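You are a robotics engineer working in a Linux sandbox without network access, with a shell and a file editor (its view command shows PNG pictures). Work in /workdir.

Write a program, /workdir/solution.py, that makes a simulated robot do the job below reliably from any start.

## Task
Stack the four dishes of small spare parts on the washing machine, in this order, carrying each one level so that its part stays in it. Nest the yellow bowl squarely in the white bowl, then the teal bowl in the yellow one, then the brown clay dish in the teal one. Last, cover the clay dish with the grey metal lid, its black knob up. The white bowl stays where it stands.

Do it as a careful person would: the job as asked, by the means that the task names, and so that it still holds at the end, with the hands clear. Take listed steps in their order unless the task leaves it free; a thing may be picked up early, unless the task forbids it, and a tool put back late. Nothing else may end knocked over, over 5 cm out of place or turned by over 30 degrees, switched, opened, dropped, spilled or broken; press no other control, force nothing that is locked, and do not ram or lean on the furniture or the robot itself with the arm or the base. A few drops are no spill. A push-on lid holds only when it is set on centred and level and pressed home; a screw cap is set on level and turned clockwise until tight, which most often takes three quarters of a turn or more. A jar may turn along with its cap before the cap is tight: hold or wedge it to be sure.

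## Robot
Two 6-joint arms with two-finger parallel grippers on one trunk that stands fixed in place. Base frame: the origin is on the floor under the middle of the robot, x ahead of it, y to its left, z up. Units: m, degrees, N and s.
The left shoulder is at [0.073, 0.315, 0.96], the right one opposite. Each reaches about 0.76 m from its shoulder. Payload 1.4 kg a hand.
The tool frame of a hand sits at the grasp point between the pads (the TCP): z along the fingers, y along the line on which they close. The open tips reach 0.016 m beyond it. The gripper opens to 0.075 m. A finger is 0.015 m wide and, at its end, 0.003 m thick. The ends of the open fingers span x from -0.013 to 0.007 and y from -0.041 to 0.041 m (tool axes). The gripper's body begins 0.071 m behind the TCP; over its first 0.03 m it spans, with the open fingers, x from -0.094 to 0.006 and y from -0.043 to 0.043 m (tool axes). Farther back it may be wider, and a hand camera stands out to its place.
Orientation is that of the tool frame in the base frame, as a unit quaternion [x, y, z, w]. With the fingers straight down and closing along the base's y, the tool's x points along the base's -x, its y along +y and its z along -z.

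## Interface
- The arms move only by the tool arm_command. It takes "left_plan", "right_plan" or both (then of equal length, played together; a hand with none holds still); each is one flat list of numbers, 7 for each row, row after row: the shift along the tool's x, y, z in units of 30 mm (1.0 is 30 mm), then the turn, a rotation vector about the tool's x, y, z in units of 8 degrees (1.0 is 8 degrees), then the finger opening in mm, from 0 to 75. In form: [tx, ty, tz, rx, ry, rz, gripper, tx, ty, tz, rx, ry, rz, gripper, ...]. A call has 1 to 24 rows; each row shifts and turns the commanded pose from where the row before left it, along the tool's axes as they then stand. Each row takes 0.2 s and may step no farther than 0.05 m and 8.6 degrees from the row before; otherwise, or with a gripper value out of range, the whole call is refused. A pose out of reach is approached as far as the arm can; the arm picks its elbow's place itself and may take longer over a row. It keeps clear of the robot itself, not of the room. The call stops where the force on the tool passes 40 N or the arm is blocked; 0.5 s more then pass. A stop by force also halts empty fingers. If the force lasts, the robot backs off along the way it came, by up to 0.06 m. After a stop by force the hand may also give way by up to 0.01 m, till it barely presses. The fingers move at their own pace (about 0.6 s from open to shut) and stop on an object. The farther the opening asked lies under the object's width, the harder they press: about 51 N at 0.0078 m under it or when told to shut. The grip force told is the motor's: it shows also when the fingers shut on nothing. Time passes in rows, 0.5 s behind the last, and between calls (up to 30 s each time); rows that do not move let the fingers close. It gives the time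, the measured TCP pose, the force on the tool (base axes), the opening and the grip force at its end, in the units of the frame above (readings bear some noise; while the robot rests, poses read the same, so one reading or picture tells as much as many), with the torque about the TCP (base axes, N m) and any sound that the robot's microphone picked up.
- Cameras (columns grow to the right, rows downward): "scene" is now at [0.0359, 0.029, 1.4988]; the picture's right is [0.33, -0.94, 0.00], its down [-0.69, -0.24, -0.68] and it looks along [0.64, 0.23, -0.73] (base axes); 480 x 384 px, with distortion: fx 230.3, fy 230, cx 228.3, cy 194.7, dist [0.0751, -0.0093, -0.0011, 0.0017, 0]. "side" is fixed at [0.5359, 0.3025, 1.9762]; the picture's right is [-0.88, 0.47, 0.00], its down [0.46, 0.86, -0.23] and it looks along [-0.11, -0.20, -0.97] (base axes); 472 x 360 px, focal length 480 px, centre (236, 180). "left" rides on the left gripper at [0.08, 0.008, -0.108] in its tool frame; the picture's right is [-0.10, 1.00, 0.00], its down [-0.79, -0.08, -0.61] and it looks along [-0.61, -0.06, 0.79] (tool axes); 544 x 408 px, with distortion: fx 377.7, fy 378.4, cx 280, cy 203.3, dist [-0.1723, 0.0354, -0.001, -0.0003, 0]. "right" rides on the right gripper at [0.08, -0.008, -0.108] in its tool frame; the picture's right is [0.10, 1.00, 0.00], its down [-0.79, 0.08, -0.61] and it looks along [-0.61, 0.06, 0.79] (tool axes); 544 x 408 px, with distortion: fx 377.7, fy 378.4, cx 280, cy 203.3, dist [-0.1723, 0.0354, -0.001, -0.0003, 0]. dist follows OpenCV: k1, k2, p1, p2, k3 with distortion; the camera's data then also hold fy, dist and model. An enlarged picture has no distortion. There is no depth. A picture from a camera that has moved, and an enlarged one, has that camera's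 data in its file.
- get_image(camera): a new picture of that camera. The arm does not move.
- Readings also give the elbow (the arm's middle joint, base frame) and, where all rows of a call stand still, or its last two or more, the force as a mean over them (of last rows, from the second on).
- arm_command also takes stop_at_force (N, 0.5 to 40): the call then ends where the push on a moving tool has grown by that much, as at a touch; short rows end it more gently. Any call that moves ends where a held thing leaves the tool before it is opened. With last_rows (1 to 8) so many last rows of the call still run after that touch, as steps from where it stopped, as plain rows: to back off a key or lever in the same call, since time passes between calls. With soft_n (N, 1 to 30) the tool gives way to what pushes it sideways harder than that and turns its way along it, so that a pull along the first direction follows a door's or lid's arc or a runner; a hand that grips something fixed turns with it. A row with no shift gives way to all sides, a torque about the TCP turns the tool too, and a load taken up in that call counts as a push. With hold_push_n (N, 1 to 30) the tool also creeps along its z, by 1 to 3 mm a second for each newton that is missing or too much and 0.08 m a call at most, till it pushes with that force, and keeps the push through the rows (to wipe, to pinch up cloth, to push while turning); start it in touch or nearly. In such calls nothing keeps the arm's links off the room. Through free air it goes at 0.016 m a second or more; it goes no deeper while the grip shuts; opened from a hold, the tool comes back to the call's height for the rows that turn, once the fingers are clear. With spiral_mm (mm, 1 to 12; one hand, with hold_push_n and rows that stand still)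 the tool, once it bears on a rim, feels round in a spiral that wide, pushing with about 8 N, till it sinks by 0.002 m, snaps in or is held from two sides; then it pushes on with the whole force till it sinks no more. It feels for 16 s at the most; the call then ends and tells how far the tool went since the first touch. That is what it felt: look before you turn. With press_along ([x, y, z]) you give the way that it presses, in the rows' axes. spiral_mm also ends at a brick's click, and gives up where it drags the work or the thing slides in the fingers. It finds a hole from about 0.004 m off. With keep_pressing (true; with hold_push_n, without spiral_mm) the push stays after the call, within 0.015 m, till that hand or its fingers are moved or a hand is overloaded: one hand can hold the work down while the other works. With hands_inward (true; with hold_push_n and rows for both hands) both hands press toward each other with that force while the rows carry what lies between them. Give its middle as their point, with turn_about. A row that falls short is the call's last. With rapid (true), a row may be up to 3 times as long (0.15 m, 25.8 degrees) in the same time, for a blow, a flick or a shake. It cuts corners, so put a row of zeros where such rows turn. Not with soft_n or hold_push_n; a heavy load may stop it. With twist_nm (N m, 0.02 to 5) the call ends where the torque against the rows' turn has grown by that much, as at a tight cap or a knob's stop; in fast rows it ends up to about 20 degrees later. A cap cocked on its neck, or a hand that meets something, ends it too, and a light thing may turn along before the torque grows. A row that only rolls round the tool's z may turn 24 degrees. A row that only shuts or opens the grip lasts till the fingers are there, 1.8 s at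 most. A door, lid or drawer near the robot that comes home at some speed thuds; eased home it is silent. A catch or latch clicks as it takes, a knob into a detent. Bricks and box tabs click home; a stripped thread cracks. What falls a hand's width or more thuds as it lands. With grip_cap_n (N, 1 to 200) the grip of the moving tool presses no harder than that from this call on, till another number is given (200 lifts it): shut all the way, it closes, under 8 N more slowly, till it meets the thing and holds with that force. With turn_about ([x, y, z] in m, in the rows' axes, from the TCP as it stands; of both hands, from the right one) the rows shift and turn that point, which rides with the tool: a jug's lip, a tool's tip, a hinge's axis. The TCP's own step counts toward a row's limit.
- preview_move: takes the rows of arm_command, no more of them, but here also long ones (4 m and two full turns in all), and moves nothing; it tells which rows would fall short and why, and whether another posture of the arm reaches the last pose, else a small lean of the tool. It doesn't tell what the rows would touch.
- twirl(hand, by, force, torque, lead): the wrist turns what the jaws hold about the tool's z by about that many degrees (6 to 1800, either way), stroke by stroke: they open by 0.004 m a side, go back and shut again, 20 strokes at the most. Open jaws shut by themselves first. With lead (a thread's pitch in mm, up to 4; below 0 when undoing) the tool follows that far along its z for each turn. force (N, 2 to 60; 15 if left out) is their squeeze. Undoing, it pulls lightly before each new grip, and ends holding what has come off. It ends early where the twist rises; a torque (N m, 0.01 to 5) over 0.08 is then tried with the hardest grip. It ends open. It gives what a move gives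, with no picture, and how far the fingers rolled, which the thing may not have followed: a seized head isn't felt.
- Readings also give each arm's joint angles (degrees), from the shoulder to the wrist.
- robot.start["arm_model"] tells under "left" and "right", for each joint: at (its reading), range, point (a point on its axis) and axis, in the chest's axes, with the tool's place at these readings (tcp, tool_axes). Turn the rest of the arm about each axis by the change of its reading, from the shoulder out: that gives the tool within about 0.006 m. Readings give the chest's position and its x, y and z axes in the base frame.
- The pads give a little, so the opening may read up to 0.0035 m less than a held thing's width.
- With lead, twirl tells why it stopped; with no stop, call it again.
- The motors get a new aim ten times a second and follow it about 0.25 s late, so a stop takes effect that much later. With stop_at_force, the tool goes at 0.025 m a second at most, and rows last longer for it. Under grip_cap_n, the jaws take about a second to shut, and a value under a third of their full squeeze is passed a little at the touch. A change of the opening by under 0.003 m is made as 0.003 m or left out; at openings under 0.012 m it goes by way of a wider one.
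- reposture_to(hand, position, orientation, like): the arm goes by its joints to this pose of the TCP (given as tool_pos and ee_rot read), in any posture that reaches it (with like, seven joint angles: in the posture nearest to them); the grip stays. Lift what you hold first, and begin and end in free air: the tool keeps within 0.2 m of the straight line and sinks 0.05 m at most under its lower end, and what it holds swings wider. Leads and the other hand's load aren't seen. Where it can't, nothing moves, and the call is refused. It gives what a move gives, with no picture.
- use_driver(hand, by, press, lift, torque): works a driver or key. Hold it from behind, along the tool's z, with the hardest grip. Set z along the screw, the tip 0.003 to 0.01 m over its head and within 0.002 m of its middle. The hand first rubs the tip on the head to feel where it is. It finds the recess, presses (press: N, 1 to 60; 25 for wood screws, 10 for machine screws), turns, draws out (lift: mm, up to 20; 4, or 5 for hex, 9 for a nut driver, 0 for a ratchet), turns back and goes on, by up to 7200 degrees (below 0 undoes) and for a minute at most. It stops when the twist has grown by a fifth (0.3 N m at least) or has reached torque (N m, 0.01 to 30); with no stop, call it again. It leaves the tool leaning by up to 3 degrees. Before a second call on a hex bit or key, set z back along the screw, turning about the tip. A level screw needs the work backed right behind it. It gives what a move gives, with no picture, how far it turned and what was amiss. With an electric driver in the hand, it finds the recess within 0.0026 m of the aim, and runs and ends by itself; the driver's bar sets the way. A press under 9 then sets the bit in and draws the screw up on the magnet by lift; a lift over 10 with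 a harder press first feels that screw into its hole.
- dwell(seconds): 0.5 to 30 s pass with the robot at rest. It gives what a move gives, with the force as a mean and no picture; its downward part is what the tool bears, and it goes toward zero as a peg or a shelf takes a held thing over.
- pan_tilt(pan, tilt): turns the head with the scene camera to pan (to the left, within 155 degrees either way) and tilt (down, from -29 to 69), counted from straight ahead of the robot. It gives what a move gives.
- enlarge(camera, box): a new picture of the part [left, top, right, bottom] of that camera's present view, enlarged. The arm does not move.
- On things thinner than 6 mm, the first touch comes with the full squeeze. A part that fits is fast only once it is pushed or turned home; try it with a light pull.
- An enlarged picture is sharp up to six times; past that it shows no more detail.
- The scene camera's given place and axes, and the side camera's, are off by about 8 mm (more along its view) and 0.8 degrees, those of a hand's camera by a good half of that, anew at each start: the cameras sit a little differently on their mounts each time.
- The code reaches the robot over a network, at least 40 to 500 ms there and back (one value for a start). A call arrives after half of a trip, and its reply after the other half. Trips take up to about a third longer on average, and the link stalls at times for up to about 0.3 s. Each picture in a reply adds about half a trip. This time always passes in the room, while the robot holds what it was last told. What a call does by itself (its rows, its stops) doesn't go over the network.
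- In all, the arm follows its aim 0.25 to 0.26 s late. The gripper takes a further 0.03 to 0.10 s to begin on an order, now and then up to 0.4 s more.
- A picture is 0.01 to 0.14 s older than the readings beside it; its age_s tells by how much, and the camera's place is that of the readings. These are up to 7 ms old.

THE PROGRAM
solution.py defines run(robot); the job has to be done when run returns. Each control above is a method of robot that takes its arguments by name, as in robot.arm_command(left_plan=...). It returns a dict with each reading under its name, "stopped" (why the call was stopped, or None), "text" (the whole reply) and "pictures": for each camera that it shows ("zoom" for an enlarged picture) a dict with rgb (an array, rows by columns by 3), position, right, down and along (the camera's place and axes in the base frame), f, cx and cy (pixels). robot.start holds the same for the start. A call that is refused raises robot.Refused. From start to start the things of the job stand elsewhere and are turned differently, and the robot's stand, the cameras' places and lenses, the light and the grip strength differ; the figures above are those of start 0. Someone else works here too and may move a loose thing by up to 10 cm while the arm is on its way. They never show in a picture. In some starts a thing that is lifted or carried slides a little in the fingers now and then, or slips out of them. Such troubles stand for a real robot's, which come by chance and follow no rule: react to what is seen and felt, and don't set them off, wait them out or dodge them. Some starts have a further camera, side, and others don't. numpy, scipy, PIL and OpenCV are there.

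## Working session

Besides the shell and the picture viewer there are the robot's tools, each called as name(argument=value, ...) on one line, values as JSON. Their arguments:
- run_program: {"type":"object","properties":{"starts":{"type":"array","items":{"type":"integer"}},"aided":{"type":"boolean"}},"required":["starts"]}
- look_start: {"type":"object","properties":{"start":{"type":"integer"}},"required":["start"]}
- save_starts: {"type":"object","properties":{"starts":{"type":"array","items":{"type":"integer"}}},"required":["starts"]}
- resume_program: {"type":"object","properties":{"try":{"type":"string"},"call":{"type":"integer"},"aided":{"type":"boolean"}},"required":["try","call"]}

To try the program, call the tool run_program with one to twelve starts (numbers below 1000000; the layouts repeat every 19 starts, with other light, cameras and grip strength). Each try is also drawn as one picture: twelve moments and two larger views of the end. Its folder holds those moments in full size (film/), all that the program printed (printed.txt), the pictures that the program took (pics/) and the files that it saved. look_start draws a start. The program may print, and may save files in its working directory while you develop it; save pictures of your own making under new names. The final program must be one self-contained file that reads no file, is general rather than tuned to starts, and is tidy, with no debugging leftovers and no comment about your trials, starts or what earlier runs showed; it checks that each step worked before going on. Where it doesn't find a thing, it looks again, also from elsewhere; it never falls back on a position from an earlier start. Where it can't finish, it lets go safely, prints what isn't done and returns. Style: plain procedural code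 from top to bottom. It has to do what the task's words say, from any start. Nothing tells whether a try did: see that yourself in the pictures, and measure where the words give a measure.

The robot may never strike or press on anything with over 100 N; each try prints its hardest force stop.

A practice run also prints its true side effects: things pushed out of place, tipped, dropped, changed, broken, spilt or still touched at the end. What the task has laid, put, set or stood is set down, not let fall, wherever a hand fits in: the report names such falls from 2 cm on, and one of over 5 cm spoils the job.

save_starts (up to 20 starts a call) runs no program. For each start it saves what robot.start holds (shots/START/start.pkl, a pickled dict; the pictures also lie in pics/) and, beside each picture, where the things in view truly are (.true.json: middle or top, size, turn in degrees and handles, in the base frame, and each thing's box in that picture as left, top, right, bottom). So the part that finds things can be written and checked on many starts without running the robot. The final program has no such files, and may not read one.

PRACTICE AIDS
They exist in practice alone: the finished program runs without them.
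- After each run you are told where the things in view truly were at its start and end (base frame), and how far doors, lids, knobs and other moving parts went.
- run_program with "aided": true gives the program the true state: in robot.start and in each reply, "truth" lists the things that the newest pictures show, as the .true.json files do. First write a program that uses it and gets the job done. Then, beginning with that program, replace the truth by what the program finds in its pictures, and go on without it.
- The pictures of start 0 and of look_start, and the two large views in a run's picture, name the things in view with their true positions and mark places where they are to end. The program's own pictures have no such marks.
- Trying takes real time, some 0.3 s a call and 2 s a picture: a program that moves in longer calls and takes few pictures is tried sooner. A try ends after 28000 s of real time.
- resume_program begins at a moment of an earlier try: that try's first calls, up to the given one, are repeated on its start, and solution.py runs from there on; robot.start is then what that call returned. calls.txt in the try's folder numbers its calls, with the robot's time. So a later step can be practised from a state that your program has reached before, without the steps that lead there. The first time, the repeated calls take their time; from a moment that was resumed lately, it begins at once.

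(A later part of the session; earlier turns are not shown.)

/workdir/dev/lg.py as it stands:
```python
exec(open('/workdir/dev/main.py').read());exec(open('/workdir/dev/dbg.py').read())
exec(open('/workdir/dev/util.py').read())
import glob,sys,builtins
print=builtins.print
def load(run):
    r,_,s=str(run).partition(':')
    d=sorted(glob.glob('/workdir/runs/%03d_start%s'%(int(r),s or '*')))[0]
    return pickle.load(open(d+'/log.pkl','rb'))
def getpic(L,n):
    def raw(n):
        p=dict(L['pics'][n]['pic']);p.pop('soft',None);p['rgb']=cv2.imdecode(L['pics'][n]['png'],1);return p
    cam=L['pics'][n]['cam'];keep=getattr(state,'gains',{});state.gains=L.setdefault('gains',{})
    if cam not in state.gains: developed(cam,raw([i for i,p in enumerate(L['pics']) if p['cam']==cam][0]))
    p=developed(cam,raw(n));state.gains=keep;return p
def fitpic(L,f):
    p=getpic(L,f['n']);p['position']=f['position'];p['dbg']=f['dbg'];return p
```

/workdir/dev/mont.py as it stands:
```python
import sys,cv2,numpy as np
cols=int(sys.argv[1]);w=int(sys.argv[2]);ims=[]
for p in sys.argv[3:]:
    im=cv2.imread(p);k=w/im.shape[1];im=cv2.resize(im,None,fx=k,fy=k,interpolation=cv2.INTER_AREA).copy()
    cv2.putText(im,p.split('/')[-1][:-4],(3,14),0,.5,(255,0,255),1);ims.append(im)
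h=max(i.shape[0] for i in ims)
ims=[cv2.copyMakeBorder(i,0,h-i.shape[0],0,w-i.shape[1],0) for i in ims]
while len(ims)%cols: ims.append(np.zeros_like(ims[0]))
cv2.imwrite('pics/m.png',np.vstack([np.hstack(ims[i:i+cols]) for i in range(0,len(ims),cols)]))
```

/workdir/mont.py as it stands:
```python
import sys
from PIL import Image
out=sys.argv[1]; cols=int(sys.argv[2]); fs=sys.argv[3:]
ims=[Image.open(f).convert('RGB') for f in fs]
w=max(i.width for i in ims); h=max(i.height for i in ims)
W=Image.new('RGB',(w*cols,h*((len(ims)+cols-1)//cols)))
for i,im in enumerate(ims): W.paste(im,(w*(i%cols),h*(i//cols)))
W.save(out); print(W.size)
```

run_program(starts=[116,117,118,119,120,121,122,123,124,125], aided=false)

```text
start 116: the program ran to its end; ended at 426 s after 261 calls; force stops 0; side effects: none; picture: runs/052_start116/film.png
truly, at the start (base frame, m): plastic bowl middle [0.527, 0.3, 0.883], turned 90.0 degrees; breakfast bowl top [0.587, 0.1, 0.855], turned 90.0 degrees; plastic bowl middle [0.707, -0.09, 0.883], turned 90.0 degrees; mill bowl top [0.527, 0.3, 0.855], turned 90.0 degrees; clay bowl middle [0.707, 0.28, 0.878], turned 90.0 degrees; fruit bowl top [0.707, -0.09, 0.855], turned 90.0 degrees; pot lid middle [0.502, -0.136, 0.873], turned -148.0 degrees; tumble dryer power button middle [0.384, 0.57, 0.76], slid to -0.0 (shut 0.0, open 0.002); washing machine start button middle [0.404, -0.175, 0.76], slid to -0.0 (shut 0.0, open 0.002); clothes peg middle [0.466, 0.574, 0.855], turned 53.0 degrees; arm of a yellow peg middle [0.476, 0.569, 0.855], turned to -0.0 degrees (shut 0.0, open 22.0); tumble dryer start button middle [0.384, 0.465, 0.76], slid to -0.0 (shut 0.0, open 0.002); tumble dryer program dial middle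 [0.376, 0.725, 0.776], turned to -0.0 degrees (shut 0.0, open 315.0); clothes peg middle [0.481, 0.635, 0.855], turned -164.0 degrees; arm of a pink peg middle [0.476, 0.645, 0.855], turned to -0.0 degrees (shut 0.0, open 22.0); arm of a pink peg middle [0.465, 0.682, 0.855], turned to -0.0 degrees (shut 0.0, open 22.0)
truly, at the end (base frame, m): plastic bowl middle [0.587, 0.101, 0.905], turned 69.0 degrees; breakfast bowl top [0.586, 0.101, 0.855], turned 90.0 degrees; plastic bowl middle [0.587, 0.101, 0.932], turned 141.0 degrees; mill bowl top [0.587, 0.1, 0.877], turned 69.0 degrees; clay bowl middle [0.585, 0.103, 0.969], turned 63.0 degrees; fruit bowl top [0.587, 0.1, 0.904], turned 141.0 degrees; pot lid middle [0.585, 0.102, 1.02], turned -125.0 degrees; clothes peg middle [0.466, 0.574, 0.855], turned 53.0 degrees; arm of a yellow peg middle [0.476, 0.569, 0.855], turned to -0.0 degrees (shut 0.0, open 22.0); clothes peg middle [0.483, 0.47, 0.855], turned 121.0 degrees; arm of a red peg middle [0.491, 0.477, 0.855], turned to -0.0 degrees (shut 0.0, open 22.0); clothes peg middle [0.506, 0.53, 0.855], turned 113.0 degrees; arm of a blue peg middle [0.515, 0.536, 0.855], turned to -0.0 degrees (shut 0.0, open 22.0); clothes peg middle [0.481, 0.635, 0.855], turned -164.0 degrees; arm of a pink peg middle [0.476, 0.645, 0.855], turned to -0.0 degrees (shut 0.0, open 22.0); arm of a pink peg middle [0.465, 0.682, 0.855], turned to -0.0 degrees (shut 0.0, open 22.0)
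truly, parts that move: tumble dryer power button slides from 0 (shut) to 2 (open) mm: -0 at the start, -0 to -0 on the way, -0 at the end; washing machine start button slides from 0 (shut) to 2 (open) mm: -0 at the start, -0 to -0 on the way, -0 at the end; arm of a yellow peg turns from 0 (shut) to 22 (open) degrees: -0 at the start, -0 to -0 on the way, -0 at the end; tumble dryer start button slides from 0 (shut) to 2 (open) mm: -0 at the start, -0 to -0 on the way, -0 at the end; tumble dryer program dial turns from 0 (shut) to 315 (open) degrees: -0 at the start, -0 to -0 on the way, -0 at the end; arm of a pink peg turns from 0 (shut) to 22 (open) degrees: -0 at the start, -0 to -0 on the way, -0 at the end; arm of a pink peg turns from 0 (shut) to 22 (open) degrees: -0 at the start, -0 to -0 on the way, -0 at the end; arm of a red peg turns from 0 (shut) to 22 (open) degrees: -0 at the start, -0 to -0 on the way, -0 at the end
Done: the dishes are stacked and covered.

start 117: the program ran to its end; ended at 369 s after 284 calls; force stops 0; side effects: none; picture: runs/052_start117/film.png
truly, at the start (base frame, m): plastic bowl middle [0.5, 0.257, 0.883], turned 90.0 degrees; breakfast bowl top [0.56, 0.057, 0.855], turned 90.0 degrees; plastic bowl middle [0.68, -0.133, 0.883], turned 90.0 degrees; mill bowl top [0.5, 0.257, 0.855], turned 90.0 degrees; clay bowl middle [0.68, 0.237, 0.878], turned 90.0 degrees; fruit bowl top [0.68, -0.133, 0.855], turned 90.0 degrees; pot lid middle [0.49, -0.138, 0.873], turned -12.0 degrees; washing machine start button middle [0.404, -0.175, 0.76], slid to -0.0 (shut 0.0, open 0.002); coat button middle [0.5, 0.257, 0.857], turned 90.0 degrees; washing machine soap drawer middle [0.487, 0.266,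 0.77], slid to 0.0 (shut 0.0, open 0.2); tumble dryer start button middle [0.384, 0.465, 0.76], slid to -0.0 (shut 0.0, open 0.002); clothes peg middle [0.483, 0.47, 0.855], turned 121.0 degrees; arm of a red peg middle [0.491, 0.477, 0.855], turned to -0.0 degrees (shut 0.0, open 22.0); washing machine program dial middle [0.396, 0.085, 0.776], turned to -0.0 degrees (shut 0.0, open 315.0); clothes peg middle [0.506, 0.53, 0.855], turned 113.0 degrees; arm of a blue peg middle [0.515, 0.536, 0.855], turned to -0.0 degrees (shut 0.0, open 22.0)
truly, at the end (base frame, m): plastic bowl middle [0.563, 0.057, 0.907], turned 69.0 degrees; breakfast bowl top [0.562, 0.057, 0.855], turned 88.0 degrees; plastic bowl middle [0.562, 0.058, 0.933], turned 105.0 degrees; mill bowl top [0.564, 0.057, 0.878], turned 69.0 degrees; clay bowl middle [0.559, 0.057, 0.97], turned 68.0 degrees; fruit bowl top [0.563, 0.058, 0.905], turned 105.0 degrees; pot lid middle [0.56, 0.058, 1.021], turned -6.0 degrees; clothes peg middle [0.466, 0.574, 0.855], turned 53.0 degrees; arm of a yellow peg middle [0.476, 0.569, 0.855], turned to -0.0 degrees (shut 0.0, open 22.0); clothes peg middle [0.483, 0.47, 0.855], turned 121.0 degrees; arm of a red peg middle [0.491, 0.477, 0.855], turned to -0.0 degrees (shut 0.0, open 22.0); clothes peg middle [0.506, 0.53, 0.855], turned 113.0 degrees; arm of a blue peg middle [0.515, 0.536, 0.855], turned to -0.0 degrees (shut 0.0, open 22.0); clothes peg middle [0.481, 0.635, 0.855], turned -164.0 degrees; arm of a pink peg middle [0.476, 0.645, 0.855], turned to -0.0 degrees (shut 0.0, open 22.0); arm of a pink peg middle [0.465, 0.682, 0.855], turned to -0.0 degrees (shut 0.0, open 22.0)
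truly, parts that move: washing machine start button slides from 0 (shut) to 2 (open) mm: -0 at the start, -0 to -0 on the way, -0 at the end; washing machine soap drawer slides from 0 (shut) to 200 (open) mm: 0 at the start, 0 to 0 on the way, 0 at the end; tumble dryer start button slides from 0 (shut) to 2 (open) mm: -0 at the start, -0 to -0 on the way, -0 at the end; arm of a red peg turns from 0 (shut) to 22 (open) degrees: -0 at the start, -0 to -0 on the way, -0 at the end; washing machine program dial turns from 0 (shut) to 315 (open) degrees: -0 at the start, -0 to -0 on the way, -0 at the end; arm of a blue peg turns from 0 (shut) to 22 (open) degrees: -0 at the start, -0 to -0 on the way, -0 at the end; arm of a yellow peg turns from 0 (shut) to 22 (open) degrees: -0 at the start, -0 to -0 on the way, -0 at the end; arm of a pink peg turns from 0 (shut) to 22 (open) degrees: -0 at the start, -0 to -0 on the way, -0 at the end
The lid: it slipped out of the fingers.
Done: the dishes are stacked and covered.

start 118: the program ran to its end; ended at 301 s after 251 calls; force stops 0; side effects: none; picture: runs/052_start118/film.png
truly, at the start (base frame, m): plastic bowl middle [0.5, 0.258, 0.883], turned 90.0 degrees; breakfast bowl top [0.56, 0.058, 0.855], turned 90.0 degrees; plastic bowl middle [0.68, -0.132, 0.883], turned 90.0 degrees; mill bowl top [0.5, 0.258, 0.855], turned 90.0 degrees; clay bowl middle [0.68, 0.238, 0.878], turned 90.0 degrees; fruit bowl top [0.68, -0.132, 0.855], turned 90.0 degrees; pot lid middle [0.49, -0.148, 0.873], turned -172.0 degrees; washing machine start button middle [0.404, -0.175, 0.76], slid to -0.0 (shut 0.0, open 0.002); coat button middle [0.5, 0.258, 0.857], turned 90.0 degrees; washing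 machine soap drawer middle [0.487, 0.266, 0.77], slid to 0.0 (shut 0.0, open 0.2); tumble dryer start button middle [0.384, 0.465, 0.76], slid to -0.0 (shut 0.0, open 0.002); clothes peg middle [0.483, 0.47, 0.855], turned 121.0 degrees; arm of a red peg middle [0.491, 0.477, 0.855], turned to -0.0 degrees (shut 0.0, open 22.0); washing machine program dial middle [0.396, 0.085, 0.776], turned to -0.0 degrees (shut 0.0, open 315.0); clothes peg middle [0.506, 0.53, 0.855], turned 113.0 degrees; arm of a blue peg middle [0.515, 0.536, 0.855], turned to -0.0 degrees (shut 0.0, open 22.0)
truly, at the end (base frame, m): plastic bowl middle [0.563, 0.057, 0.905], turned 78.0 degrees; breakfast bowl top [0.562, 0.057, 0.855], turned 92.0 degrees; plastic bowl middle [0.562, 0.058, 0.932], turned 115.0 degrees; mill bowl top [0.564, 0.056, 0.877], turned 78.0 degrees; clay bowl middle [0.558, 0.057, 0.966], turned 72.0 degrees; fruit bowl top [0.564, 0.058, 0.904], turned 115.0 degrees; pot lid middle [0.556, 0.061, 1.017], turned -150.0 degrees; clothes peg middle [0.466, 0.574, 0.855], turned 53.0 degrees; arm of a yellow peg middle [0.476, 0.569, 0.855], turned to -0.0 degrees (shut 0.0, open 22.0); clothes peg middle [0.483, 0.47, 0.855], turned 121.0 degrees; arm of a red peg middle [0.491, 0.477, 0.855], turned to -0.0 degrees (shut 0.0, open 22.0); clothes peg middle [0.506, 0.53, 0.855], turned 113.0 degrees; arm of a blue peg middle [0.515, 0.536, 0.855], turned to -0.0 degrees (shut 0.0, open 22.0); clothes peg middle [0.481, 0.635, 0.855], turned -164.0 degrees; arm of a pink peg middle [0.476, 0.645, 0.855], turned to -0.0 degrees (shut 0.0, open 22.0); arm of a pink peg middle [0.465, 0.682, 0.855], turned to -0.0 degrees (shut 0.0, open 22.0)
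truly, parts that move: washing machine start button slides from 0 (shut) to 2 (open) mm: -0 at the start, -0 to -0 on the way, -0 at the end; washing machine soap drawer slides from 0 (shut) to 200 (open) mm: 0 at the start, 0 to 0 on the way, 0 at the end; tumble dryer start button slides from 0 (shut) to 2 (open) mm: -0 at the start, -0 to -0 on the way, -0 at the end; arm of a red peg turns from 0 (shut) to 22 (open) degrees: -0 at the start, -0 to -0 on the way, -0 at the end; washing machine program dial turns from 0 (shut) to 315 (open) degrees: -0 at the start, -0 to -0 on the way, -0 at the end; arm of a blue peg turns from 0 (shut) to 22 (open) degrees: -0 at the start, -0 to -0 on the way, -0 at the end; arm of a yellow peg turns from 0 (shut) to 22 (open) degrees: -0 at the start, -0 to -0 on the way, -0 at the end; arm of a pink peg turns from 0 (shut) to 22 (open) degrees: -0 at the start, -0 to -0 on the way, -0 at the end
Done: the dishes are stacked and covered.

start 119: the program ran to its end; ended at 378 s after 254 calls; force stops 0; side effects: none; picture: runs/052_start119/film.png
truly, at the start (base frame, m): plastic bowl middle [0.45, 0.254, 0.883], turned 90.0 degrees; breakfast bowl top [0.51, 0.054, 0.855], turned 90.0 degrees; plastic bowl middle [0.63, -0.136, 0.883], turned 90.0 degrees; mill bowl top [0.45, 0.254, 0.855], turned 90.0 degrees; clay bowl middle [0.63, 0.234, 0.878], turned 90.0 degrees; fruit bowl top [0.63, -0.136, 0.855], turned 90.0 degrees; pot lid middle [0.439, -0.121, 0.873], turned -91.0 degrees; coat button middle [0.45, 0.254, 0.857], turned 90.0 degrees; washing machine soap drawer middle [0.437, 0.266, 0.77], slid to 0.0 (shut 0.0, open 0.2); washing machine start button middle [0.354, -0.175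, 0.76], slid to -0.0 (shut 0.0, open 0.002); tumble dryer start button middle [0.334, 0.465, 0.76], slid to -0.0 (shut 0.0, open 0.002); clothes peg middle [0.433, 0.47, 0.855], turned 121.0 degrees; arm of a red peg middle [0.441, 0.477, 0.855], turned to -0.0 degrees (shut 0.0, open 22.0); washing machine program dial middle [0.346, 0.085, 0.776], turned to -0.0 degrees (shut 0.0, open 315.0); clothes peg middle [0.456, 0.53, 0.855], turned 113.0 degrees; tap washer middle [0.63, -0.136, 0.857], turned 90.0 degrees
truly, at the end (base frame, m): plastic bowl middle [0.511, 0.055, 0.906], turned 69.0 degrees; breakfast bowl top [0.511, 0.055, 0.855], turned 88.0 degrees; plastic bowl middle [0.511, 0.055, 0.933], turned 105.0 degrees; mill bowl top [0.512, 0.055, 0.878], turned 69.0 degrees; clay bowl middle [0.51, 0.057, 0.97], turned 67.0 degrees; fruit bowl top [0.512, 0.055, 0.905], turned 105.0 degrees; pot lid middle [0.511, 0.055, 1.02], turned -71.0 degrees; clothes peg middle [0.416, 0.574, 0.855], turned 53.0 degrees; arm of a yellow peg middle [0.426, 0.569, 0.855], turned to -0.0 degrees (shut 0.0, open 22.0); clothes peg middle [0.433, 0.47, 0.855], turned 121.0 degrees; clothes peg middle [0.456, 0.53, 0.855], turned 113.0 degrees; arm of a red peg middle [0.441, 0.477, 0.855], turned to -0.0 degrees (shut 0.0, open 22.0); arm of a blue peg middle [0.465, 0.536, 0.855], turned to -0.0 degrees (shut 0.0, open 22.0); clothes peg middle [0.431, 0.635, 0.855], turned -164.0 degrees; arm of a pink peg middle [0.426, 0.645, 0.855], turned to -0.0 degrees (shut 0.0, open 22.0); clothes peg middle [0.5, 0.595, 0.855], turned 41.0 degrees
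truly, parts that move: washing machine soap drawer slides from 0 (shut) to 200 (open) mm: 0 at the start, 0 to 0 on the way, 0 at the end; washing machine start button slides from 0 (shut) to 2 (open) mm: -0 at the start, -0 to -0 on the way, -0 at the end; tumble dryer start button slides from 0 (shut) to 2 (open) mm: -0 at the start, -0 to -0 on the way, -0 at the end; arm of a red peg turns from 0 (shut) to 22 (open) degrees: -0 at the start, -0 to -0 on the way, -0 at the end; washing machine program dial turns from 0 (shut) to 315 (open) degrees: -0 at the start, -0 to -0 on the way, -0 at the end; arm of a yellow peg turns from 0 (shut) to 22 (open) degrees: -0 at the start, -0 to -0 on the way, -0 at the end; arm of a blue peg turns from 0 (shut) to 22 (open) degrees: -0 at the start, -0 to -0 on the way, -0 at the end; arm of a pink peg turns from 0 (shut) to 22 (open) degrees: -0 at the start, -0 to -0 on the way, -0 at the end
Done: the dishes are stacked and covered.

start 120: the program ran to its end; ended at 402 s after 259 calls; force stops 0; side effects: none; picture: runs/052_start120/film.png
truly, at the start (base frame, m): plastic bowl middle [0.45, 0.265, 0.883], turned 90.0 degrees; breakfast bowl top [0.51, 0.065, 0.855], turned 90.0 degrees; plastic bowl middle [0.63, -0.125, 0.883], turned 90.0 degrees; mill bowl top [0.45, 0.265, 0.855], turned 90.0 degrees; clay bowl middle [0.63, 0.245, 0.878], turned 90.0 degrees; fruit bowl top [0.63, -0.125, 0.855], turned 90.0 degrees; pot lid middle [0.453, -0.127, 0.873], turned 91.0 degrees; coat button middle [0.45, 0.265, 0.857], turned 90.0 degrees; washing machine soap drawer middle [0.437, 0.266, 0.77], slid to 0.0 (shut 0.0, open 0.2); washing machine start button middle [0.354, -0.175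, 0.76], slid to -0.0 (shut 0.0, open 0.002); tumble dryer start button middle [0.334, 0.465, 0.76], slid to -0.0 (shut 0.0, open 0.002); clothes peg middle [0.433, 0.47, 0.855], turned 121.0 degrees; arm of a red peg middle [0.441, 0.477, 0.855], turned to -0.0 degrees (shut 0.0, open 22.0); washing machine program dial middle [0.346, 0.085, 0.776], turned to -0.0 degrees (shut 0.0, open 315.0); clothes peg middle [0.456, 0.53, 0.855], turned 113.0 degrees; arm of a yellow peg middle [0.532, 0.471, 0.855], turned to -0.0 degrees (shut 0.0, open 22.0)
truly, at the end (base frame, m): plastic bowl middle [0.511, 0.065, 0.906], turned 71.0 degrees; breakfast bowl top [0.511, 0.065, 0.855], turned 89.0 degrees; plastic bowl middle [0.511, 0.065, 0.933], turned 107.0 degrees; mill bowl top [0.511, 0.064, 0.878], turned 71.0 degrees; clay bowl middle [0.511, 0.065, 0.97], turned 74.0 degrees; fruit bowl top [0.511, 0.065, 0.905], turned 107.0 degrees; pot lid middle [0.511, 0.067, 1.021], turned 113.0 degrees; clothes peg middle [0.416, 0.574, 0.855], turned 53.0 degrees; arm of a yellow peg middle [0.426, 0.569, 0.855], turned to -0.0 degrees (shut 0.0, open 22.0); clothes peg middle [0.433, 0.47, 0.855], turned 121.0 degrees; clothes peg middle [0.456, 0.53, 0.855], turned 113.0 degrees; arm of a red peg middle [0.441, 0.477, 0.855], turned to -0.0 degrees (shut 0.0, open 22.0); arm of a blue peg middle [0.465, 0.536, 0.855], turned to -0.0 degrees (shut 0.0, open 22.0); clothes peg middle [0.431, 0.635, 0.855], turned -164.0 degrees; arm of a pink peg middle [0.426, 0.645, 0.855], turned to -0.0 degrees (shut 0.0, open 22.0); arm of a green peg middle [0.521, 0.521, 0.855], turned to -0.0 degrees (shut 0.0, open 22.0)
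truly, parts that move: washing machine soap drawer slides from 0 (shut) to 200 (open) mm: 0 at the start, 0 to 0 on the way, 0 at the end; washing machine start button slides from 0 (shut) to 2 (open) mm: -0 at the start, -0 to -0 on the way, -0 at the end; tumble dryer start button slides from 0 (shut) to 2 (open) mm: -0 at the start, -0 to -0 on the way, -0 at the end; arm of a red peg turns from 0 (shut) to 22 (open) degrees: -0 at the start, -0 to -0 on the way, -0 at the end; washing machine program dial turns from 0 (shut) to 315 (open) degrees: -0 at the start, -0 to -0 on the way, -0 at the end; arm of a yellow peg turns from 0 (shut) to 22 (open) degrees: -0 at the start, -0 to -0 on the way, -0 at the end; arm of a blue peg turns from 0 (shut) to 22 (open) degrees: -0 at the start, -0 to -0 on the way, -0 at the end; arm of a pink peg turns from 0 (shut) to 22 (open) degrees: -0 at the start, -0 to -0 on the way, -0 at the end
Done: the dishes are stacked and covered.

start 121: the program ran to its end; ended at 435 s after 291 calls; force stops 0; side effects: washer tipped; picture: runs/052_start121/film.png
truly, at the start (base frame, m): plastic bowl middle [0.506, 0.3, 0.883], turned 90.0 degrees; breakfast bowl top [0.566, 0.1, 0.855], turned 90.0 degrees; plastic bowl middle [0.686, -0.09, 0.883], turned 90.0 degrees; mill bowl top [0.506, 0.3, 0.855], turned 90.0 degrees; clay bowl middle [0.686, 0.28, 0.878], turned 90.0 degrees; fruit bowl top [0.686, -0.09, 0.855], turned 90.0 degrees; pot lid middle [0.48, -0.137, 0.873], turned -121.0 degrees; tumble dryer power button middle [0.334, 0.57, 0.76], slid to -0.0 (shut 0.0, open 0.002); clothes peg middle [0.416, 0.574, 0.855], turned 53.0 degrees; arm of a yellow peg middle [0.426, 0.569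, 0.855], turned to -0.0 degrees (shut 0.0, open 22.0); clothes peg middle [0.431, 0.635, 0.855], turned -164.0 degrees; arm of a pink peg middle [0.426, 0.645, 0.855], turned to -0.0 degrees (shut 0.0, open 22.0); tumble dryer start button middle [0.334, 0.465, 0.76], slid to -0.0 (shut 0.0, open 0.002); arm of a pink peg middle [0.415, 0.682, 0.855], turned to -0.0 degrees (shut 0.0, open 22.0); clothes peg middle [0.456, 0.53, 0.855], turned 113.0 degrees; washing machine start button middle [0.354, -0.175, 0.76], slid to -0.0 (shut 0.0, open 0.002)
truly, at the end (base frame, m): plastic bowl middle [0.568, 0.101, 0.906], turned 72.0 degrees; breakfast bowl top [0.568, 0.102, 0.855], turned 90.0 degrees; plastic bowl middle [0.567, 0.102, 0.933], turned 108.0 degrees; mill bowl top [0.569, 0.101, 0.878], turned 72.0 degrees; clay bowl middle [0.565, 0.104, 0.97], turned 71.0 degrees; fruit bowl top [0.569, 0.101, 0.905], turned 108.0 degrees; pot lid middle [0.566, 0.103, 1.02], turned -109.0 degrees; clothes peg middle [0.416, 0.574, 0.855], turned 53.0 degrees; arm of a yellow peg middle [0.426, 0.569, 0.855], turned to -0.0 degrees (shut 0.0, open 22.0); clothes peg middle [0.433, 0.47, 0.855], turned 121.0 degrees; clothes peg middle [0.456, 0.53, 0.855], turned 113.0 degrees; arm of a red peg middle [0.441, 0.477, 0.855], turned to -0.0 degrees (shut 0.0, open 22.0); arm of a blue peg middle [0.465, 0.536, 0.855], turned to -0.0 degrees (shut 0.0, open 22.0); clothes peg middle [0.431, 0.635, 0.855], turned -164.0 degrees; arm of a pink peg middle [0.426, 0.645, 0.855], turned to -0.0 degrees (shut 0.0, open 22.0); arm of a green peg middle [0.521, 0.521, 0.855], turned to -0.0 degrees (shut 0.0, open 22.0)
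truly, parts that move: tumble dryer power button slides from 0 (shut) to 2 (open) mm: -0 at the start, -0 to -0 on the way, -0 at the end; arm of a yellow peg turns from 0 (shut) to 22 (open) degrees: -0 at the start, -0 to -0 on the way, -0 at the end; arm of a pink peg turns from 0 (shut) to 22 (open) degrees: -0 at the start, -0 to -0 on the way, -0 at the end; tumble dryer start button slides from 0 (shut) to 2 (open) mm: -0 at the start, -0 to -0 on the way, -0 at the end; arm of a pink peg turns from 0 (shut) to 22 (open) degrees: -0 at the start, -0 to -0 on the way, -0 at the end; washing machine start button slides from 0 (shut) to 2 (open) mm: -0 at the start, -0 to -0 on the way, -0 at the end; arm of a red peg turns from 0 (shut) to 22 (open) degrees: -0 at the start, -0 to -0 on the way, -0 at the end; arm of a blue peg turns from 0 (shut) to 22 (open) degrees: -0 at the start, -0 to -0 on the way, -0 at the end
The lid: it slipped out of the fingers.
Not done: the part of the teal bowl doesn't show in its place.

start 122: the program ran to its end; ended at 316 s after 275 calls; force stops 0; side effects: none; picture: runs/052_start122/film.png
truly, at the start (base frame, m): plastic bowl middle [0.499, 0.25, 0.883], turned 90.0 degrees; breakfast bowl top [0.559, 0.05, 0.855], turned 90.0 degrees; plastic bowl middle [0.679, -0.14, 0.883], turned 90.0 degrees; mill bowl top [0.499, 0.25, 0.855], turned 90.0 degrees; clay bowl middle [0.679, 0.23, 0.878], turned 90.0 degrees; fruit bowl top [0.679, -0.14, 0.855], turned 90.0 degrees; pot lid middle [0.449, -0.167, 0.873], turned -51.0 degrees; washing machine start button middle [0.354, -0.225, 0.76], slid to -0.0 (shut 0.0, open 0.002); tumble dryer start button middle [0.334, 0.415, 0.76], slid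 to -0.0 (shut 0.0, open 0.002); clothes peg middle [0.433, 0.42, 0.855], turned 121.0 degrees; arm of a red peg middle [0.441, 0.427, 0.855], turned to -0.0 degrees (shut 0.0, open 22.0); washing machine soap drawer middle [0.437, 0.216, 0.77], slid to 0.0 (shut 0.0, open 0.2); coat button middle [0.499, 0.25, 0.857], turned 90.0 degrees; washing machine power button middle [0.354, -0.12, 0.76], slid to -0.0 (shut 0.0, open 0.002); clothes peg middle [0.456, 0.48, 0.855], turned 113.0 degrees; arm of a blue peg middle [0.465, 0.486, 0.855], turned to -0.0 degrees (shut 0.0, open 22.0)
truly, at the end (base frame, m): plastic bowl middle [0.559, 0.051, 0.902], turned 78.0 degrees; breakfast bowl top [0.559, 0.051, 0.855], turned 89.0 degrees; plastic bowl middle [0.559, 0.051, 0.928], turned 114.0 degrees; mill bowl top [0.56, 0.051, 0.874], turned 78.0 degrees; clay bowl middle [0.56, 0.049, 0.965], turned 68.0 degrees; fruit bowl top [0.559, 0.051, 0.9], turned 114.0 degrees; pot lid middle [0.56, 0.05, 1.016], turned -26.0 degrees; clothes peg middle [0.416, 0.524, 0.855], turned 53.0 degrees; arm of a yellow peg middle [0.426, 0.519, 0.855], turned to -0.0 degrees (shut 0.0, open 22.0); clothes peg middle [0.456, 0.48, 0.855], turned 113.0 degrees; arm of a blue peg middle [0.465, 0.486, 0.855], turned to -0.0 degrees (shut 0.0, open 22.0); clothes peg middle [0.431, 0.585, 0.855], turned -164.0 degrees; arm of a pink peg middle [0.426, 0.595, 0.855], turned to -0.0 degrees (shut 0.0, open 22.0); arm of a red peg middle [0.441, 0.427, 0.855], turned to -0.0 degrees (shut 0.0, open 22.0); clothes peg middle [0.433, 0.42, 0.855], turned 121.0 degrees; clothes peg middle [0.5, 0.545, 0.855], turned 41.0 degrees
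truly, parts that move: washing machine start button slides from 0 (shut) to 2 (open) mm: -0 at the start, -0 to -0 on the way, -0 at the end; tumble dryer start button slides from 0 (shut) to 2 (open) mm: -0 at the start, -0 to -0 on the way, -0 at the end; arm of a red peg turns from 0 (shut) to 22 (open) degrees: -0 at the start, -0 to -0 on the way, -0 at the end; washing machine soap drawer slides from 0 (shut) to 200 (open) mm: 0 at the start, 0 to 0 on the way, 0 at the end; washing machine power button slides from 0 (shut) to 2 (open) mm: -0 at the start, -0 to -0 on the way, -0 at the end; arm of a blue peg turns from 0 (shut) to 22 (open) degrees: -0 at the start, -0 to -0 on the way, -0 at the end; arm of a yellow peg turns from 0 (shut) to 22 (open) degrees: -0 at the start, -0 to -0 on the way, -0 at the end; arm of a pink peg turns from 0 (shut) to 22 (open) degrees: -0 at the start, -0 to -0 on the way, -0 at the end
Done: the dishes are stacked and covered.

start 123: the program ran to its end; ended at 447 s after 273 calls; force stops 0; side effects: none; picture: runs/052_start123/film.png
truly, at the start (base frame, m): plastic bowl middle [0.556, 0.3, 0.883], turned 90.0 degrees; breakfast bowl top [0.616, 0.1, 0.855], turned 90.0 degrees; plastic bowl middle [0.736, -0.09, 0.883], turned 90.0 degrees; mill bowl top [0.556, 0.3, 0.855], turned 90.0 degrees; clay bowl middle [0.736, 0.28, 0.878], turned 90.0 degrees; fruit bowl top [0.736, -0.09, 0.855], turned 90.0 degrees; pot lid middle [0.486, -0.113, 0.873], turned 176.0 degrees; tumble dryer power button middle [0.384, 0.57, 0.76], slid to -0.0 (shut 0.0, open 0.002); washing machine start button middle [0.404, -0.175, 0.76], slid to -0.0 (shut 0.0, open 0.002); clothes peg middle [0.466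, 0.574, 0.855], turned 53.0 degrees; arm of a yellow peg middle [0.476, 0.569, 0.855], turned to -0.0 degrees (shut 0.0, open 22.0); clothes peg middle [0.481, 0.635, 0.855], turned -164.0 degrees; arm of a pink peg middle [0.476, 0.645, 0.855], turned to -0.0 degrees (shut 0.0, open 22.0); tumble dryer program dial middle [0.376, 0.725, 0.776], turned to -0.0 degrees (shut 0.0, open 315.0); arm of a pink peg middle [0.465, 0.682, 0.855], turned to -0.0 degrees (shut 0.0, open 22.0); clothes peg middle [0.465, 0.693, 0.855], turned -10.0 degrees
truly, at the end (base frame, m): plastic bowl middle [0.617, 0.101, 0.896], turned 96.0 degrees; breakfast bowl top [0.618, 0.101, 0.855], turned 91.0 degrees; plastic bowl middle [0.618, 0.101, 0.928], turned 104.0 degrees; mill bowl top [0.617, 0.101, 0.868], turned 96.0 degrees; clay bowl middle [0.617, 0.099, 0.965], turned 73.0 degrees; fruit bowl top [0.619, 0.102, 0.9], turned 104.0 degrees; pot lid middle [0.616, 0.103, 1.016], turned -159.0 degrees; clothes peg middle [0.466, 0.574, 0.855], turned 53.0 degrees; arm of a yellow peg middle [0.476, 0.569, 0.855], turned to -0.0 degrees (shut 0.0, open 22.0); clothes peg middle [0.483, 0.47, 0.855], turned 121.0 degrees; arm of a red peg middle [0.491, 0.477, 0.855], turned to -0.0 degrees (shut 0.0, open 22.0); clothes peg middle [0.506, 0.53, 0.855], turned 113.0 degrees; arm of a blue peg middle [0.515, 0.536, 0.855], turned to -0.0 degrees (shut 0.0, open 22.0); clothes peg middle [0.481, 0.635, 0.855], turned -164.0 degrees; arm of a pink peg middle [0.476, 0.645, 0.855], turned to -0.0 degrees (shut 0.0, open 22.0); arm of a pink peg middle [0.465, 0.682, 0.855], turned to -0.0 degrees (shut 0.0, open 22.0)
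truly, parts that move: tumble dryer power button slides from 0 (shut) to 2 (open) mm: -0 at the start, -0 to -0 on the way, -0 at the end; washing machine start button slides from 0 (shut) to 2 (open) mm: -0 at the start, -0 to -0 on the way, -0 at the end; arm of a yellow peg turns from 0 (shut) to 22 (open) degrees: -0 at the start, -0 to -0 on the way, -0 at the end; arm of a pink peg turns from 0 (shut) to 22 (open) degrees: -0 at the start, -0 to -0 on the way, -0 at the end; tumble dryer program dial turns from 0 (shut) to 315 (open) degrees: -0 at the start, -0 to -0 on the way, -0 at the end; arm of a pink peg turns from 0 (shut) to 22 (open) degrees: -0 at the start, -0 to -0 on the way, -0 at the end; washing machine power button slides from 0 (shut) to 2 (open) mm: -0 at the start, -0 to -0 on the way, -0 at the end; arm of a red peg turns from 0 (shut) to 22 (open) degrees: -0 at the start, -0 to -0 on the way, -0 at the end
Done: the dishes are stacked and covered.

start 124: the program ran to its end; ended at 374 s after 256 calls; force stops 0; side effects: none; picture: runs/052_start124/film.png
truly, at the start (base frame, m): plastic bowl middle [0.5, 0.168, 0.883], turned 90.0 degrees; breakfast bowl top [0.56, -0.032, 0.855], turned 90.0 degrees; plastic bowl middle [0.68, -0.222, 0.883], turned 90.0 degrees; mill bowl top [0.5, 0.168, 0.855], turned 90.0 degrees; clay bowl middle [0.68, 0.148, 0.878], turned 90.0 degrees; fruit bowl top [0.68, -0.222, 0.855], turned 90.0 degrees; pot lid middle [0.491, -0.237, 0.873], turned -161.0 degrees; clothes peg middle [0.483, 0.37, 0.855], turned 121.0 degrees; arm of a red peg middle [0.491, 0.377, 0.855], turned to -0.0 degrees (shut 0.0, open 22.0); washing machine start button middle [0.404, -0.275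, 0.76], slid to -0.0 (shut 0.0, open 0.002); tumble dryer start button middle [0.384, 0.365, 0.76], slid to -0.0 (shut 0.0, open 0.002); clothes peg middle [0.506, 0.43, 0.855], turned 113.0 degrees; coat button middle [0.5, 0.168, 0.857], turned 90.0 degrees; washing machine power button middle [0.404, -0.17, 0.76], slid to -0.0 (shut 0.0, open 0.002); arm of a blue peg middle [0.515, 0.436, 0.855], turned to -0.0 degrees (shut 0.0, open 22.0); arm of a yellow peg middle [0.476, 0.469, 0.855], turned to -0.0 degrees (shut 0.0, open 22.0)
truly, at the end (base frame, m): plastic bowl middle [0.56, -0.032, 0.903], turned 67.0 degrees; breakfast bowl top [0.56, -0.032, 0.855], turned 90.0 degrees; plastic bowl middle [0.56, -0.031, 0.937], turned 116.0 degrees; mill bowl top [0.56, -0.033, 0.875], turned 67.0 degrees; clay bowl middle [0.562, -0.033, 0.974], turned 61.0 degrees; fruit bowl top [0.56, -0.031, 0.909], turned 116.0 degrees; pot lid middle [0.562, -0.032, 1.025], turned -139.0 degrees; arm of a pink peg middle [0.476, 0.545, 0.855], turned to -0.0 degrees (shut 0.0, open 22.0); clothes peg middle [0.466, 0.474, 0.855], turned 53.0 degrees; clothes peg middle [0.481, 0.535, 0.855], turned -164.0 degrees; arm of a pink peg middle [0.465, 0.582, 0.855], turned to -0.0 degrees (shut 0.0, open 22.0); arm of a yellow peg middle [0.476, 0.469, 0.855], turned to -0.0 degrees (shut 0.0, open 22.0); clothes peg middle [0.465, 0.593, 0.855], turned -10.0 degrees; clothes peg middle [0.506, 0.43, 0.855], turned 113.0 degrees; arm of a blue peg middle [0.515, 0.436, 0.855], turned to -0.0 degrees (shut 0.0, open 22.0); arm of a green peg middle [0.538, 0.553, 0.855], turned to -0.0 degrees (shut 0.0, open 22.0)
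truly, parts that move: arm of a red peg turns from 0 (shut) to 22 (open) degrees: -0 at the start, -0 to -0 on the way, -0 at the end; washing machine start button slides from 0 (shut) to 2 (open) mm: -0 at the start, -0 to -0 on the way, -0 at the end; tumble dryer start button slides from 0 (shut) to 2 (open) mm: -0 at the start, -0 to -0 on the way, -0 at the end; washing machine power button slides from 0 (shut) to 2 (open) mm: -0 at the start, -0 to -0 on the way, -0 at the end; arm of a blue peg turns from 0 (shut) to 22 (open) degrees: -0 at the start, -0 to -0 on the way, -0 at the end; arm of a yellow peg turns from 0 (shut) to 22 (open) degrees: -0 at the start, -0 to -0 on the way, -0 at the end; arm of a pink peg turns from 0 (shut) to 22 (open) degrees: -0 at the start, -0 to -0 on the way, -0 at the end; arm of a pink peg turns from 0 (shut) to 22 (open) degrees: -0 at the start, -0 to -0 on the way, -0 at the end
Done: the dishes are stacked and covered.

start 125: the program ran to its end; ended at 315 s after 276 calls; force stops 0; side effects: none; picture: runs/052_start125/film.png
truly, at the start (base frame, m): plastic bowl middle [0.55, 0.26, 0.883], turned 90.0 degrees; breakfast bowl top [0.61, 0.06, 0.855], turned 90.0 degrees; plastic bowl middle [0.73, -0.13, 0.883], turned 90.0 degrees; mill bowl top [0.55, 0.26, 0.855], turned 90.0 degrees; clay bowl middle [0.73, 0.24, 0.878], turned 90.0 degrees; fruit bowl top [0.73, -0.13, 0.855], turned 90.0 degrees; pot lid middle [0.55, -0.15, 0.873], turned 90.0 degrees; coat button middle [0.55, 0.26, 0.857], turned 90.0 degrees; washing machine soap drawer middle [0.537, 0.266, 0.77], slid to 0.0 (shut 0.0, open 0.2); washing machine start button middle [0.454, -0.175, 0.76], slid to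 -0.0 (shut 0.0, open 0.002); tumble dryer start button middle [0.434, 0.465, 0.76], slid to -0.0 (shut 0.0, open 0.002); clothes peg middle [0.533, 0.47, 0.855], turned 121.0 degrees; arm of a red peg middle [0.541, 0.477, 0.855], turned to -0.0 degrees (shut 0.0, open 22.0); washing machine program dial middle [0.446, 0.085, 0.776], turned to -0.0 degrees (shut 0.0, open 315.0); washing machine power button middle [0.454, -0.07, 0.76], slid to -0.0 (shut 0.0, open 0.002); clothes peg middle [0.556, 0.53, 0.855], turned 113.0 degrees
truly, at the end (base frame, m): plastic bowl middle [0.613, 0.062, 0.904], turned 76.0 degrees; breakfast bowl top [0.613, 0.062, 0.855], turned 90.0 degrees; plastic bowl middle [0.614, 0.062, 0.938], turned 93.0 degrees; mill bowl top [0.612, 0.062, 0.876], turned 76.0 degrees; clay bowl middle [0.615, 0.06, 0.975], turned 72.0 degrees; fruit bowl top [0.614, 0.062, 0.91], turned 93.0 degrees; pot lid middle [0.616, 0.061, 1.026], turned 110.0 degrees; clothes peg middle [0.516, 0.574, 0.855], turned 53.0 degrees; arm of a yellow peg middle [0.526, 0.569, 0.855], turned to -0.0 degrees (shut 0.0, open 22.0); clothes peg middle [0.533, 0.47, 0.855], turned 121.0 degrees; arm of a red peg middle [0.541, 0.477, 0.855], turned to -0.0 degrees (shut 0.0, open 22.0); clothes peg middle [0.556, 0.53, 0.855], turned 113.0 degrees; arm of a blue peg middle [0.565, 0.536, 0.855], turned to -0.0 degrees (shut 0.0, open 22.0); clothes peg middle [0.531, 0.635, 0.855], turned -164.0 degrees; arm of a pink peg middle [0.526, 0.645, 0.855], turned to -0.0 degrees (shut 0.0, open 22.0); arm of a pink peg middle [0.515, 0.682, 0.855], turned to -0.0 degrees (shut 0.0, open 22.0)
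truly, parts that move: washing machine soap drawer slides from 0 (shut) to 200 (open) mm: 0 at the start, 0 to 0 on the way, 0 at the end; washing machine start button slides from 0 (shut) to 2 (open) mm: -0 at the start, -0 to -0 on the way, -0 at the end; tumble dryer start button slides from 0 (shut) to 2 (open) mm: -0 at the start, -0 to -0 on the way, -0 at the end; arm of a red peg turns from 0 (shut) to 22 (open) degrees: -0 at the start, -0 to -0 on the way, -0 at the end; washing machine program dial turns from 0 (shut) to 315 (open) degrees: -0 at the start, -0 to -0 on the way, -0 at the end; washing machine power button slides from 0 (shut) to 2 (open) mm: -0 at the start, -0 to -0 on the way, -0 at the end; arm of a yellow peg turns from 0 (shut) to 22 (open) degrees: -0 at the start, -0 to -0 on the way, -0 at the end; arm of a blue peg turns from 0 (shut) to 22 (open) degrees: -0 at the start, -0 to -0 on the way, -0 at the end
Done: the dishes are stacked and covered.
```

View /workdir/runs/052_start121/film.png

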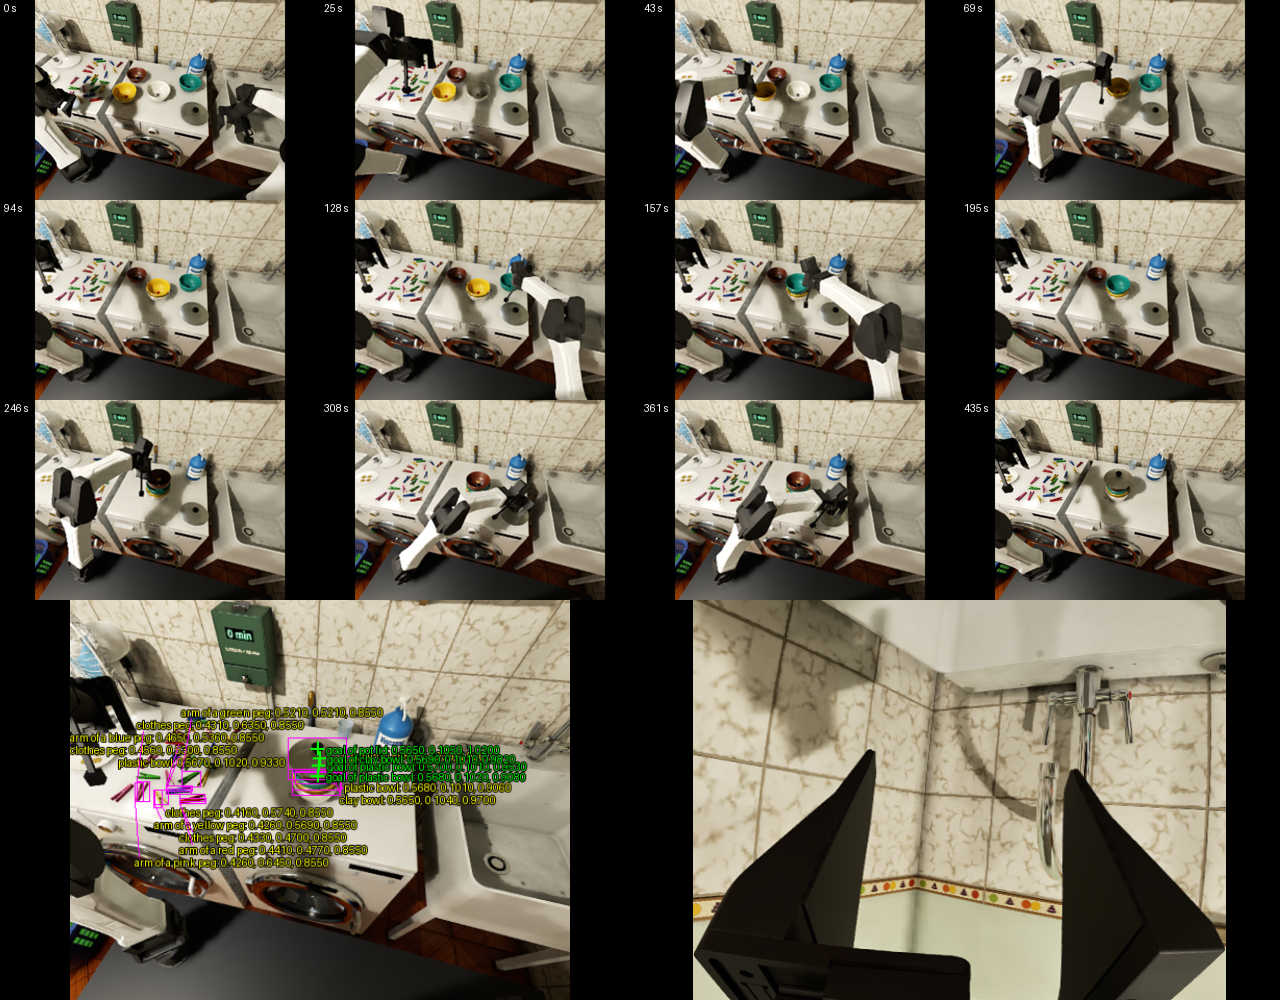

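```bash
cd /workdir && ls runs/052_start121 runs/052_start121/pics | head -120; cut -c1-150 runs/052_start121/calls.txt | sed -n 75,150p; cat dev/pp.py
```

```text
runs/052_start121:
calls.txt
film
film.png
pics
printed.txt
solution.py

runs/052_start121/pics:
000_left.json
000_left.png
000_right.json
000_right.png
000_scene.json
000_scene.png
000_side.json
000_side.png
005_left.json
005_left.png
010_right.json
010_right.png
011_zoom.json
011_zoom.png
012_zoom.json
012_zoom.png
013_zoom.json
013_zoom.png
014_zoom.json
014_zoom.png
015_zoom.json
015_zoom.png
016_zoom.json
016_zoom.png
017_zoom.json
017_zoom.png
018_zoom.json
018_zoom.png
020_zoom.json
020_zoom.png
021_zoom.json
021_zoom.png
026_left.json
026_left.png
031_left.json
031_left.png
033_left.json
033_left.png
040_zoom.json
040_zoom.png
044_zoom.json
044_zoom.png
045_zoom.json
045_zoom.png
049_zoom.json
049_zoom.png
052_zoom.json
052_zoom.png
055_zoom.json
055_zoom.png
057_zoom.json
057_zoom.png
059_zoom.json
059_zoom.png
062_zoom.json
062_zoom.png
064_zoom.json
064_zoom.png
066_zoom.json
066_zoom.png
069_zoom.json
069_zoom.png
071_zoom.json
071_zoom.png
084_zoom.json
084_zoom.png
085_zoom.json
085_zoom.png
086_zoom.json
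086_zoom.png
087_zoom.json
087_zoom.png
088_zoom.json
088_zoom.png
095_right.json
095_right.png
098_right.json
098_right.png
101_right.json
101_right.png
106_right.json
106_right.png
112_zoom.json
112_zoom.png
116_zoom.json
116_zoom.png
117_zoom.json
117_zoom.png
121_zoom.json
121_zoom.png
124_zoom.json
124_zoom.png
126_zoom.json
126_zoom.png
128_zoom.json
128_zoom.png
131_zoom.json
131_zoom.png
133_zoom.json
133_zoom.png
135_zoom.json
135_zoom.png
137_zoom.json
137_zoom.png
139_zoom.json
139_zoom.png
142_zoom.json
142_zoom.png
144_zoom.json
144_zoom.png
146_zoom.json
75 105.5 s arm_command
76 109.7 s arm_command
77 111.5 s arm_command
78 111.8 s get_image
79 114.5 s arm_command
80 115.7 s arm_command
81 115.9 s get_image
82 118.2 s arm_command
83 118.5 s get_image
84 119.9 s arm_command
85 121.0 s arm_command
86 122.2 s arm_command
87 123.4 s arm_command
88 123.7 s get_image
89 128.2 s arm_command
90 129.4 s arm_command
91 131.0 s arm_command
92 132.2 s arm_command
93 132.5 s enlarge
94 137.1 s arm_command
95 139.3 s arm_command
96 139.6 s enlarge
97 140.1 s enlarge
98 143.1 s arm_command
99 147.8 s arm_command
100 148.1 s enlarge
101 149.6 s arm_command
102 150.8 s arm_command
103 151.0 s enlarge
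104 153.2 s arm_command
105 153.4 s enlarge
106 154.9 s arm_command
107 155.2 s enlarge
108 156.6 s arm_command
109 156.8 s enlarge
110 158.3 s arm_command
111 158.6 s enlarge
112 160.0 s arm_command
113 160.3 s enlarge
114 161.7 s arm_command
115 162.0 s enlarge
116 163.4 s arm_command
117 163.7 s enlarge
118 165.1 s arm_command
119 165.4 s enlarge
120 166.8 s arm_command
121 167.1 s enlarge
122 168.5 s arm_command
123 168.8 s enlarge
124 170.2 s arm_command
125 170.5 s enlarge
126 171.9 s arm_command
127 172.2 s enlarge
128 173.6 s arm_command
129 175.2 s arm_command
130 176.4 s arm_command
131 177.6 s arm_command
132 180.0 s arm_command
133 182.0 s arm_command
134 185.4 s arm_command
135 191.1 s arm_command
136 193.3 s arm_command
137 194.7 s arm_command
138 194.9 s enlarge
139 195.5 s enlarge
140 195.9 s enlarge
141 196.5 s enlarge
142 201.4 s arm_command
143 204.8 s arm_command
144 206.6 s arm_command
145 206.9 s get_image
146 209.0 s arm_command
147 211.6 s arm_command
148 211.8 s get_image
149 214.0 s arm_command
150 215.2 s arm_command
exec(open('/workdir/dev/lg.py').read())
cols=int(sys.argv[1]);w=int(sys.argv[2]);ims=[]
for a in sys.argv[3:]:
    if ':' in a: L=load(a)
    elif a[0]=='f':
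        fs=[f for f in L['fits'] if f['n']==int(a[1:])]
        f=max(fs,key=lambda f:f['match']+.08*(f is fs[0]));ims.append(overlay(fitpic(L,f),w,'%d %s %.2f'%(f['n'],f['name'],f['match'])))
    else:
        im=getpic(L,int(a))['rgb'][...,::-1];k=w/im.shape[1];im=cv2.resize(im,None,fx=k,fy=k,interpolation=cv2.INTER_AREA).copy();cv2.putText(im,a,(3,14),0,.5,(255,0,255),1);ims.append(im)
grid(ims,cols)
```

```bash
cd /workdir/runs/052_start121/pics && ls *.png | sed -n 36,72p | tr '\n' ' '; cd /workdir; python3 dev/mont.py 5 300 $(for n in 098_right 101_right 106_right 112_zoom 116_zoom 121_zoom 124_zoom 126_zoom 128_zoom 131_zoom 133_zoom 135_zoom 137_zoom 139_zoom 142_zoom 144_zoom 146_zoom; do echo runs/052_start121/pics/$n.png; done) $(ls runs/052_start121/pics/*.png | awk -F/ '$4+0>146' | head -5)
```

```text
087_zoom.png 088_zoom.png 095_right.png 098_right.png 101_right.png 106_right.png 112_zoom.png 116_zoom.png 117_zoom.png 121_zoom.png 124_zoom.png 126_zoom.png 128_zoom.png 131_zoom.png 133_zoom.png 135_zoom.png 137_zoom.png 139_zoom.png 142_zoom.png 144_zoom.png 146_zoom.png 148_zoom.png 150_zoom.png 163_zoom.png 164_zoom.png 166_zoom.png 167_zoom.png 172_left.png 175_left.png 178_left.png 185_zoom.png 189_zoom.png 190_zoom.png 193_zoom.png 195_zoom.png 197_zoom.png 200_zoom.png 
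```

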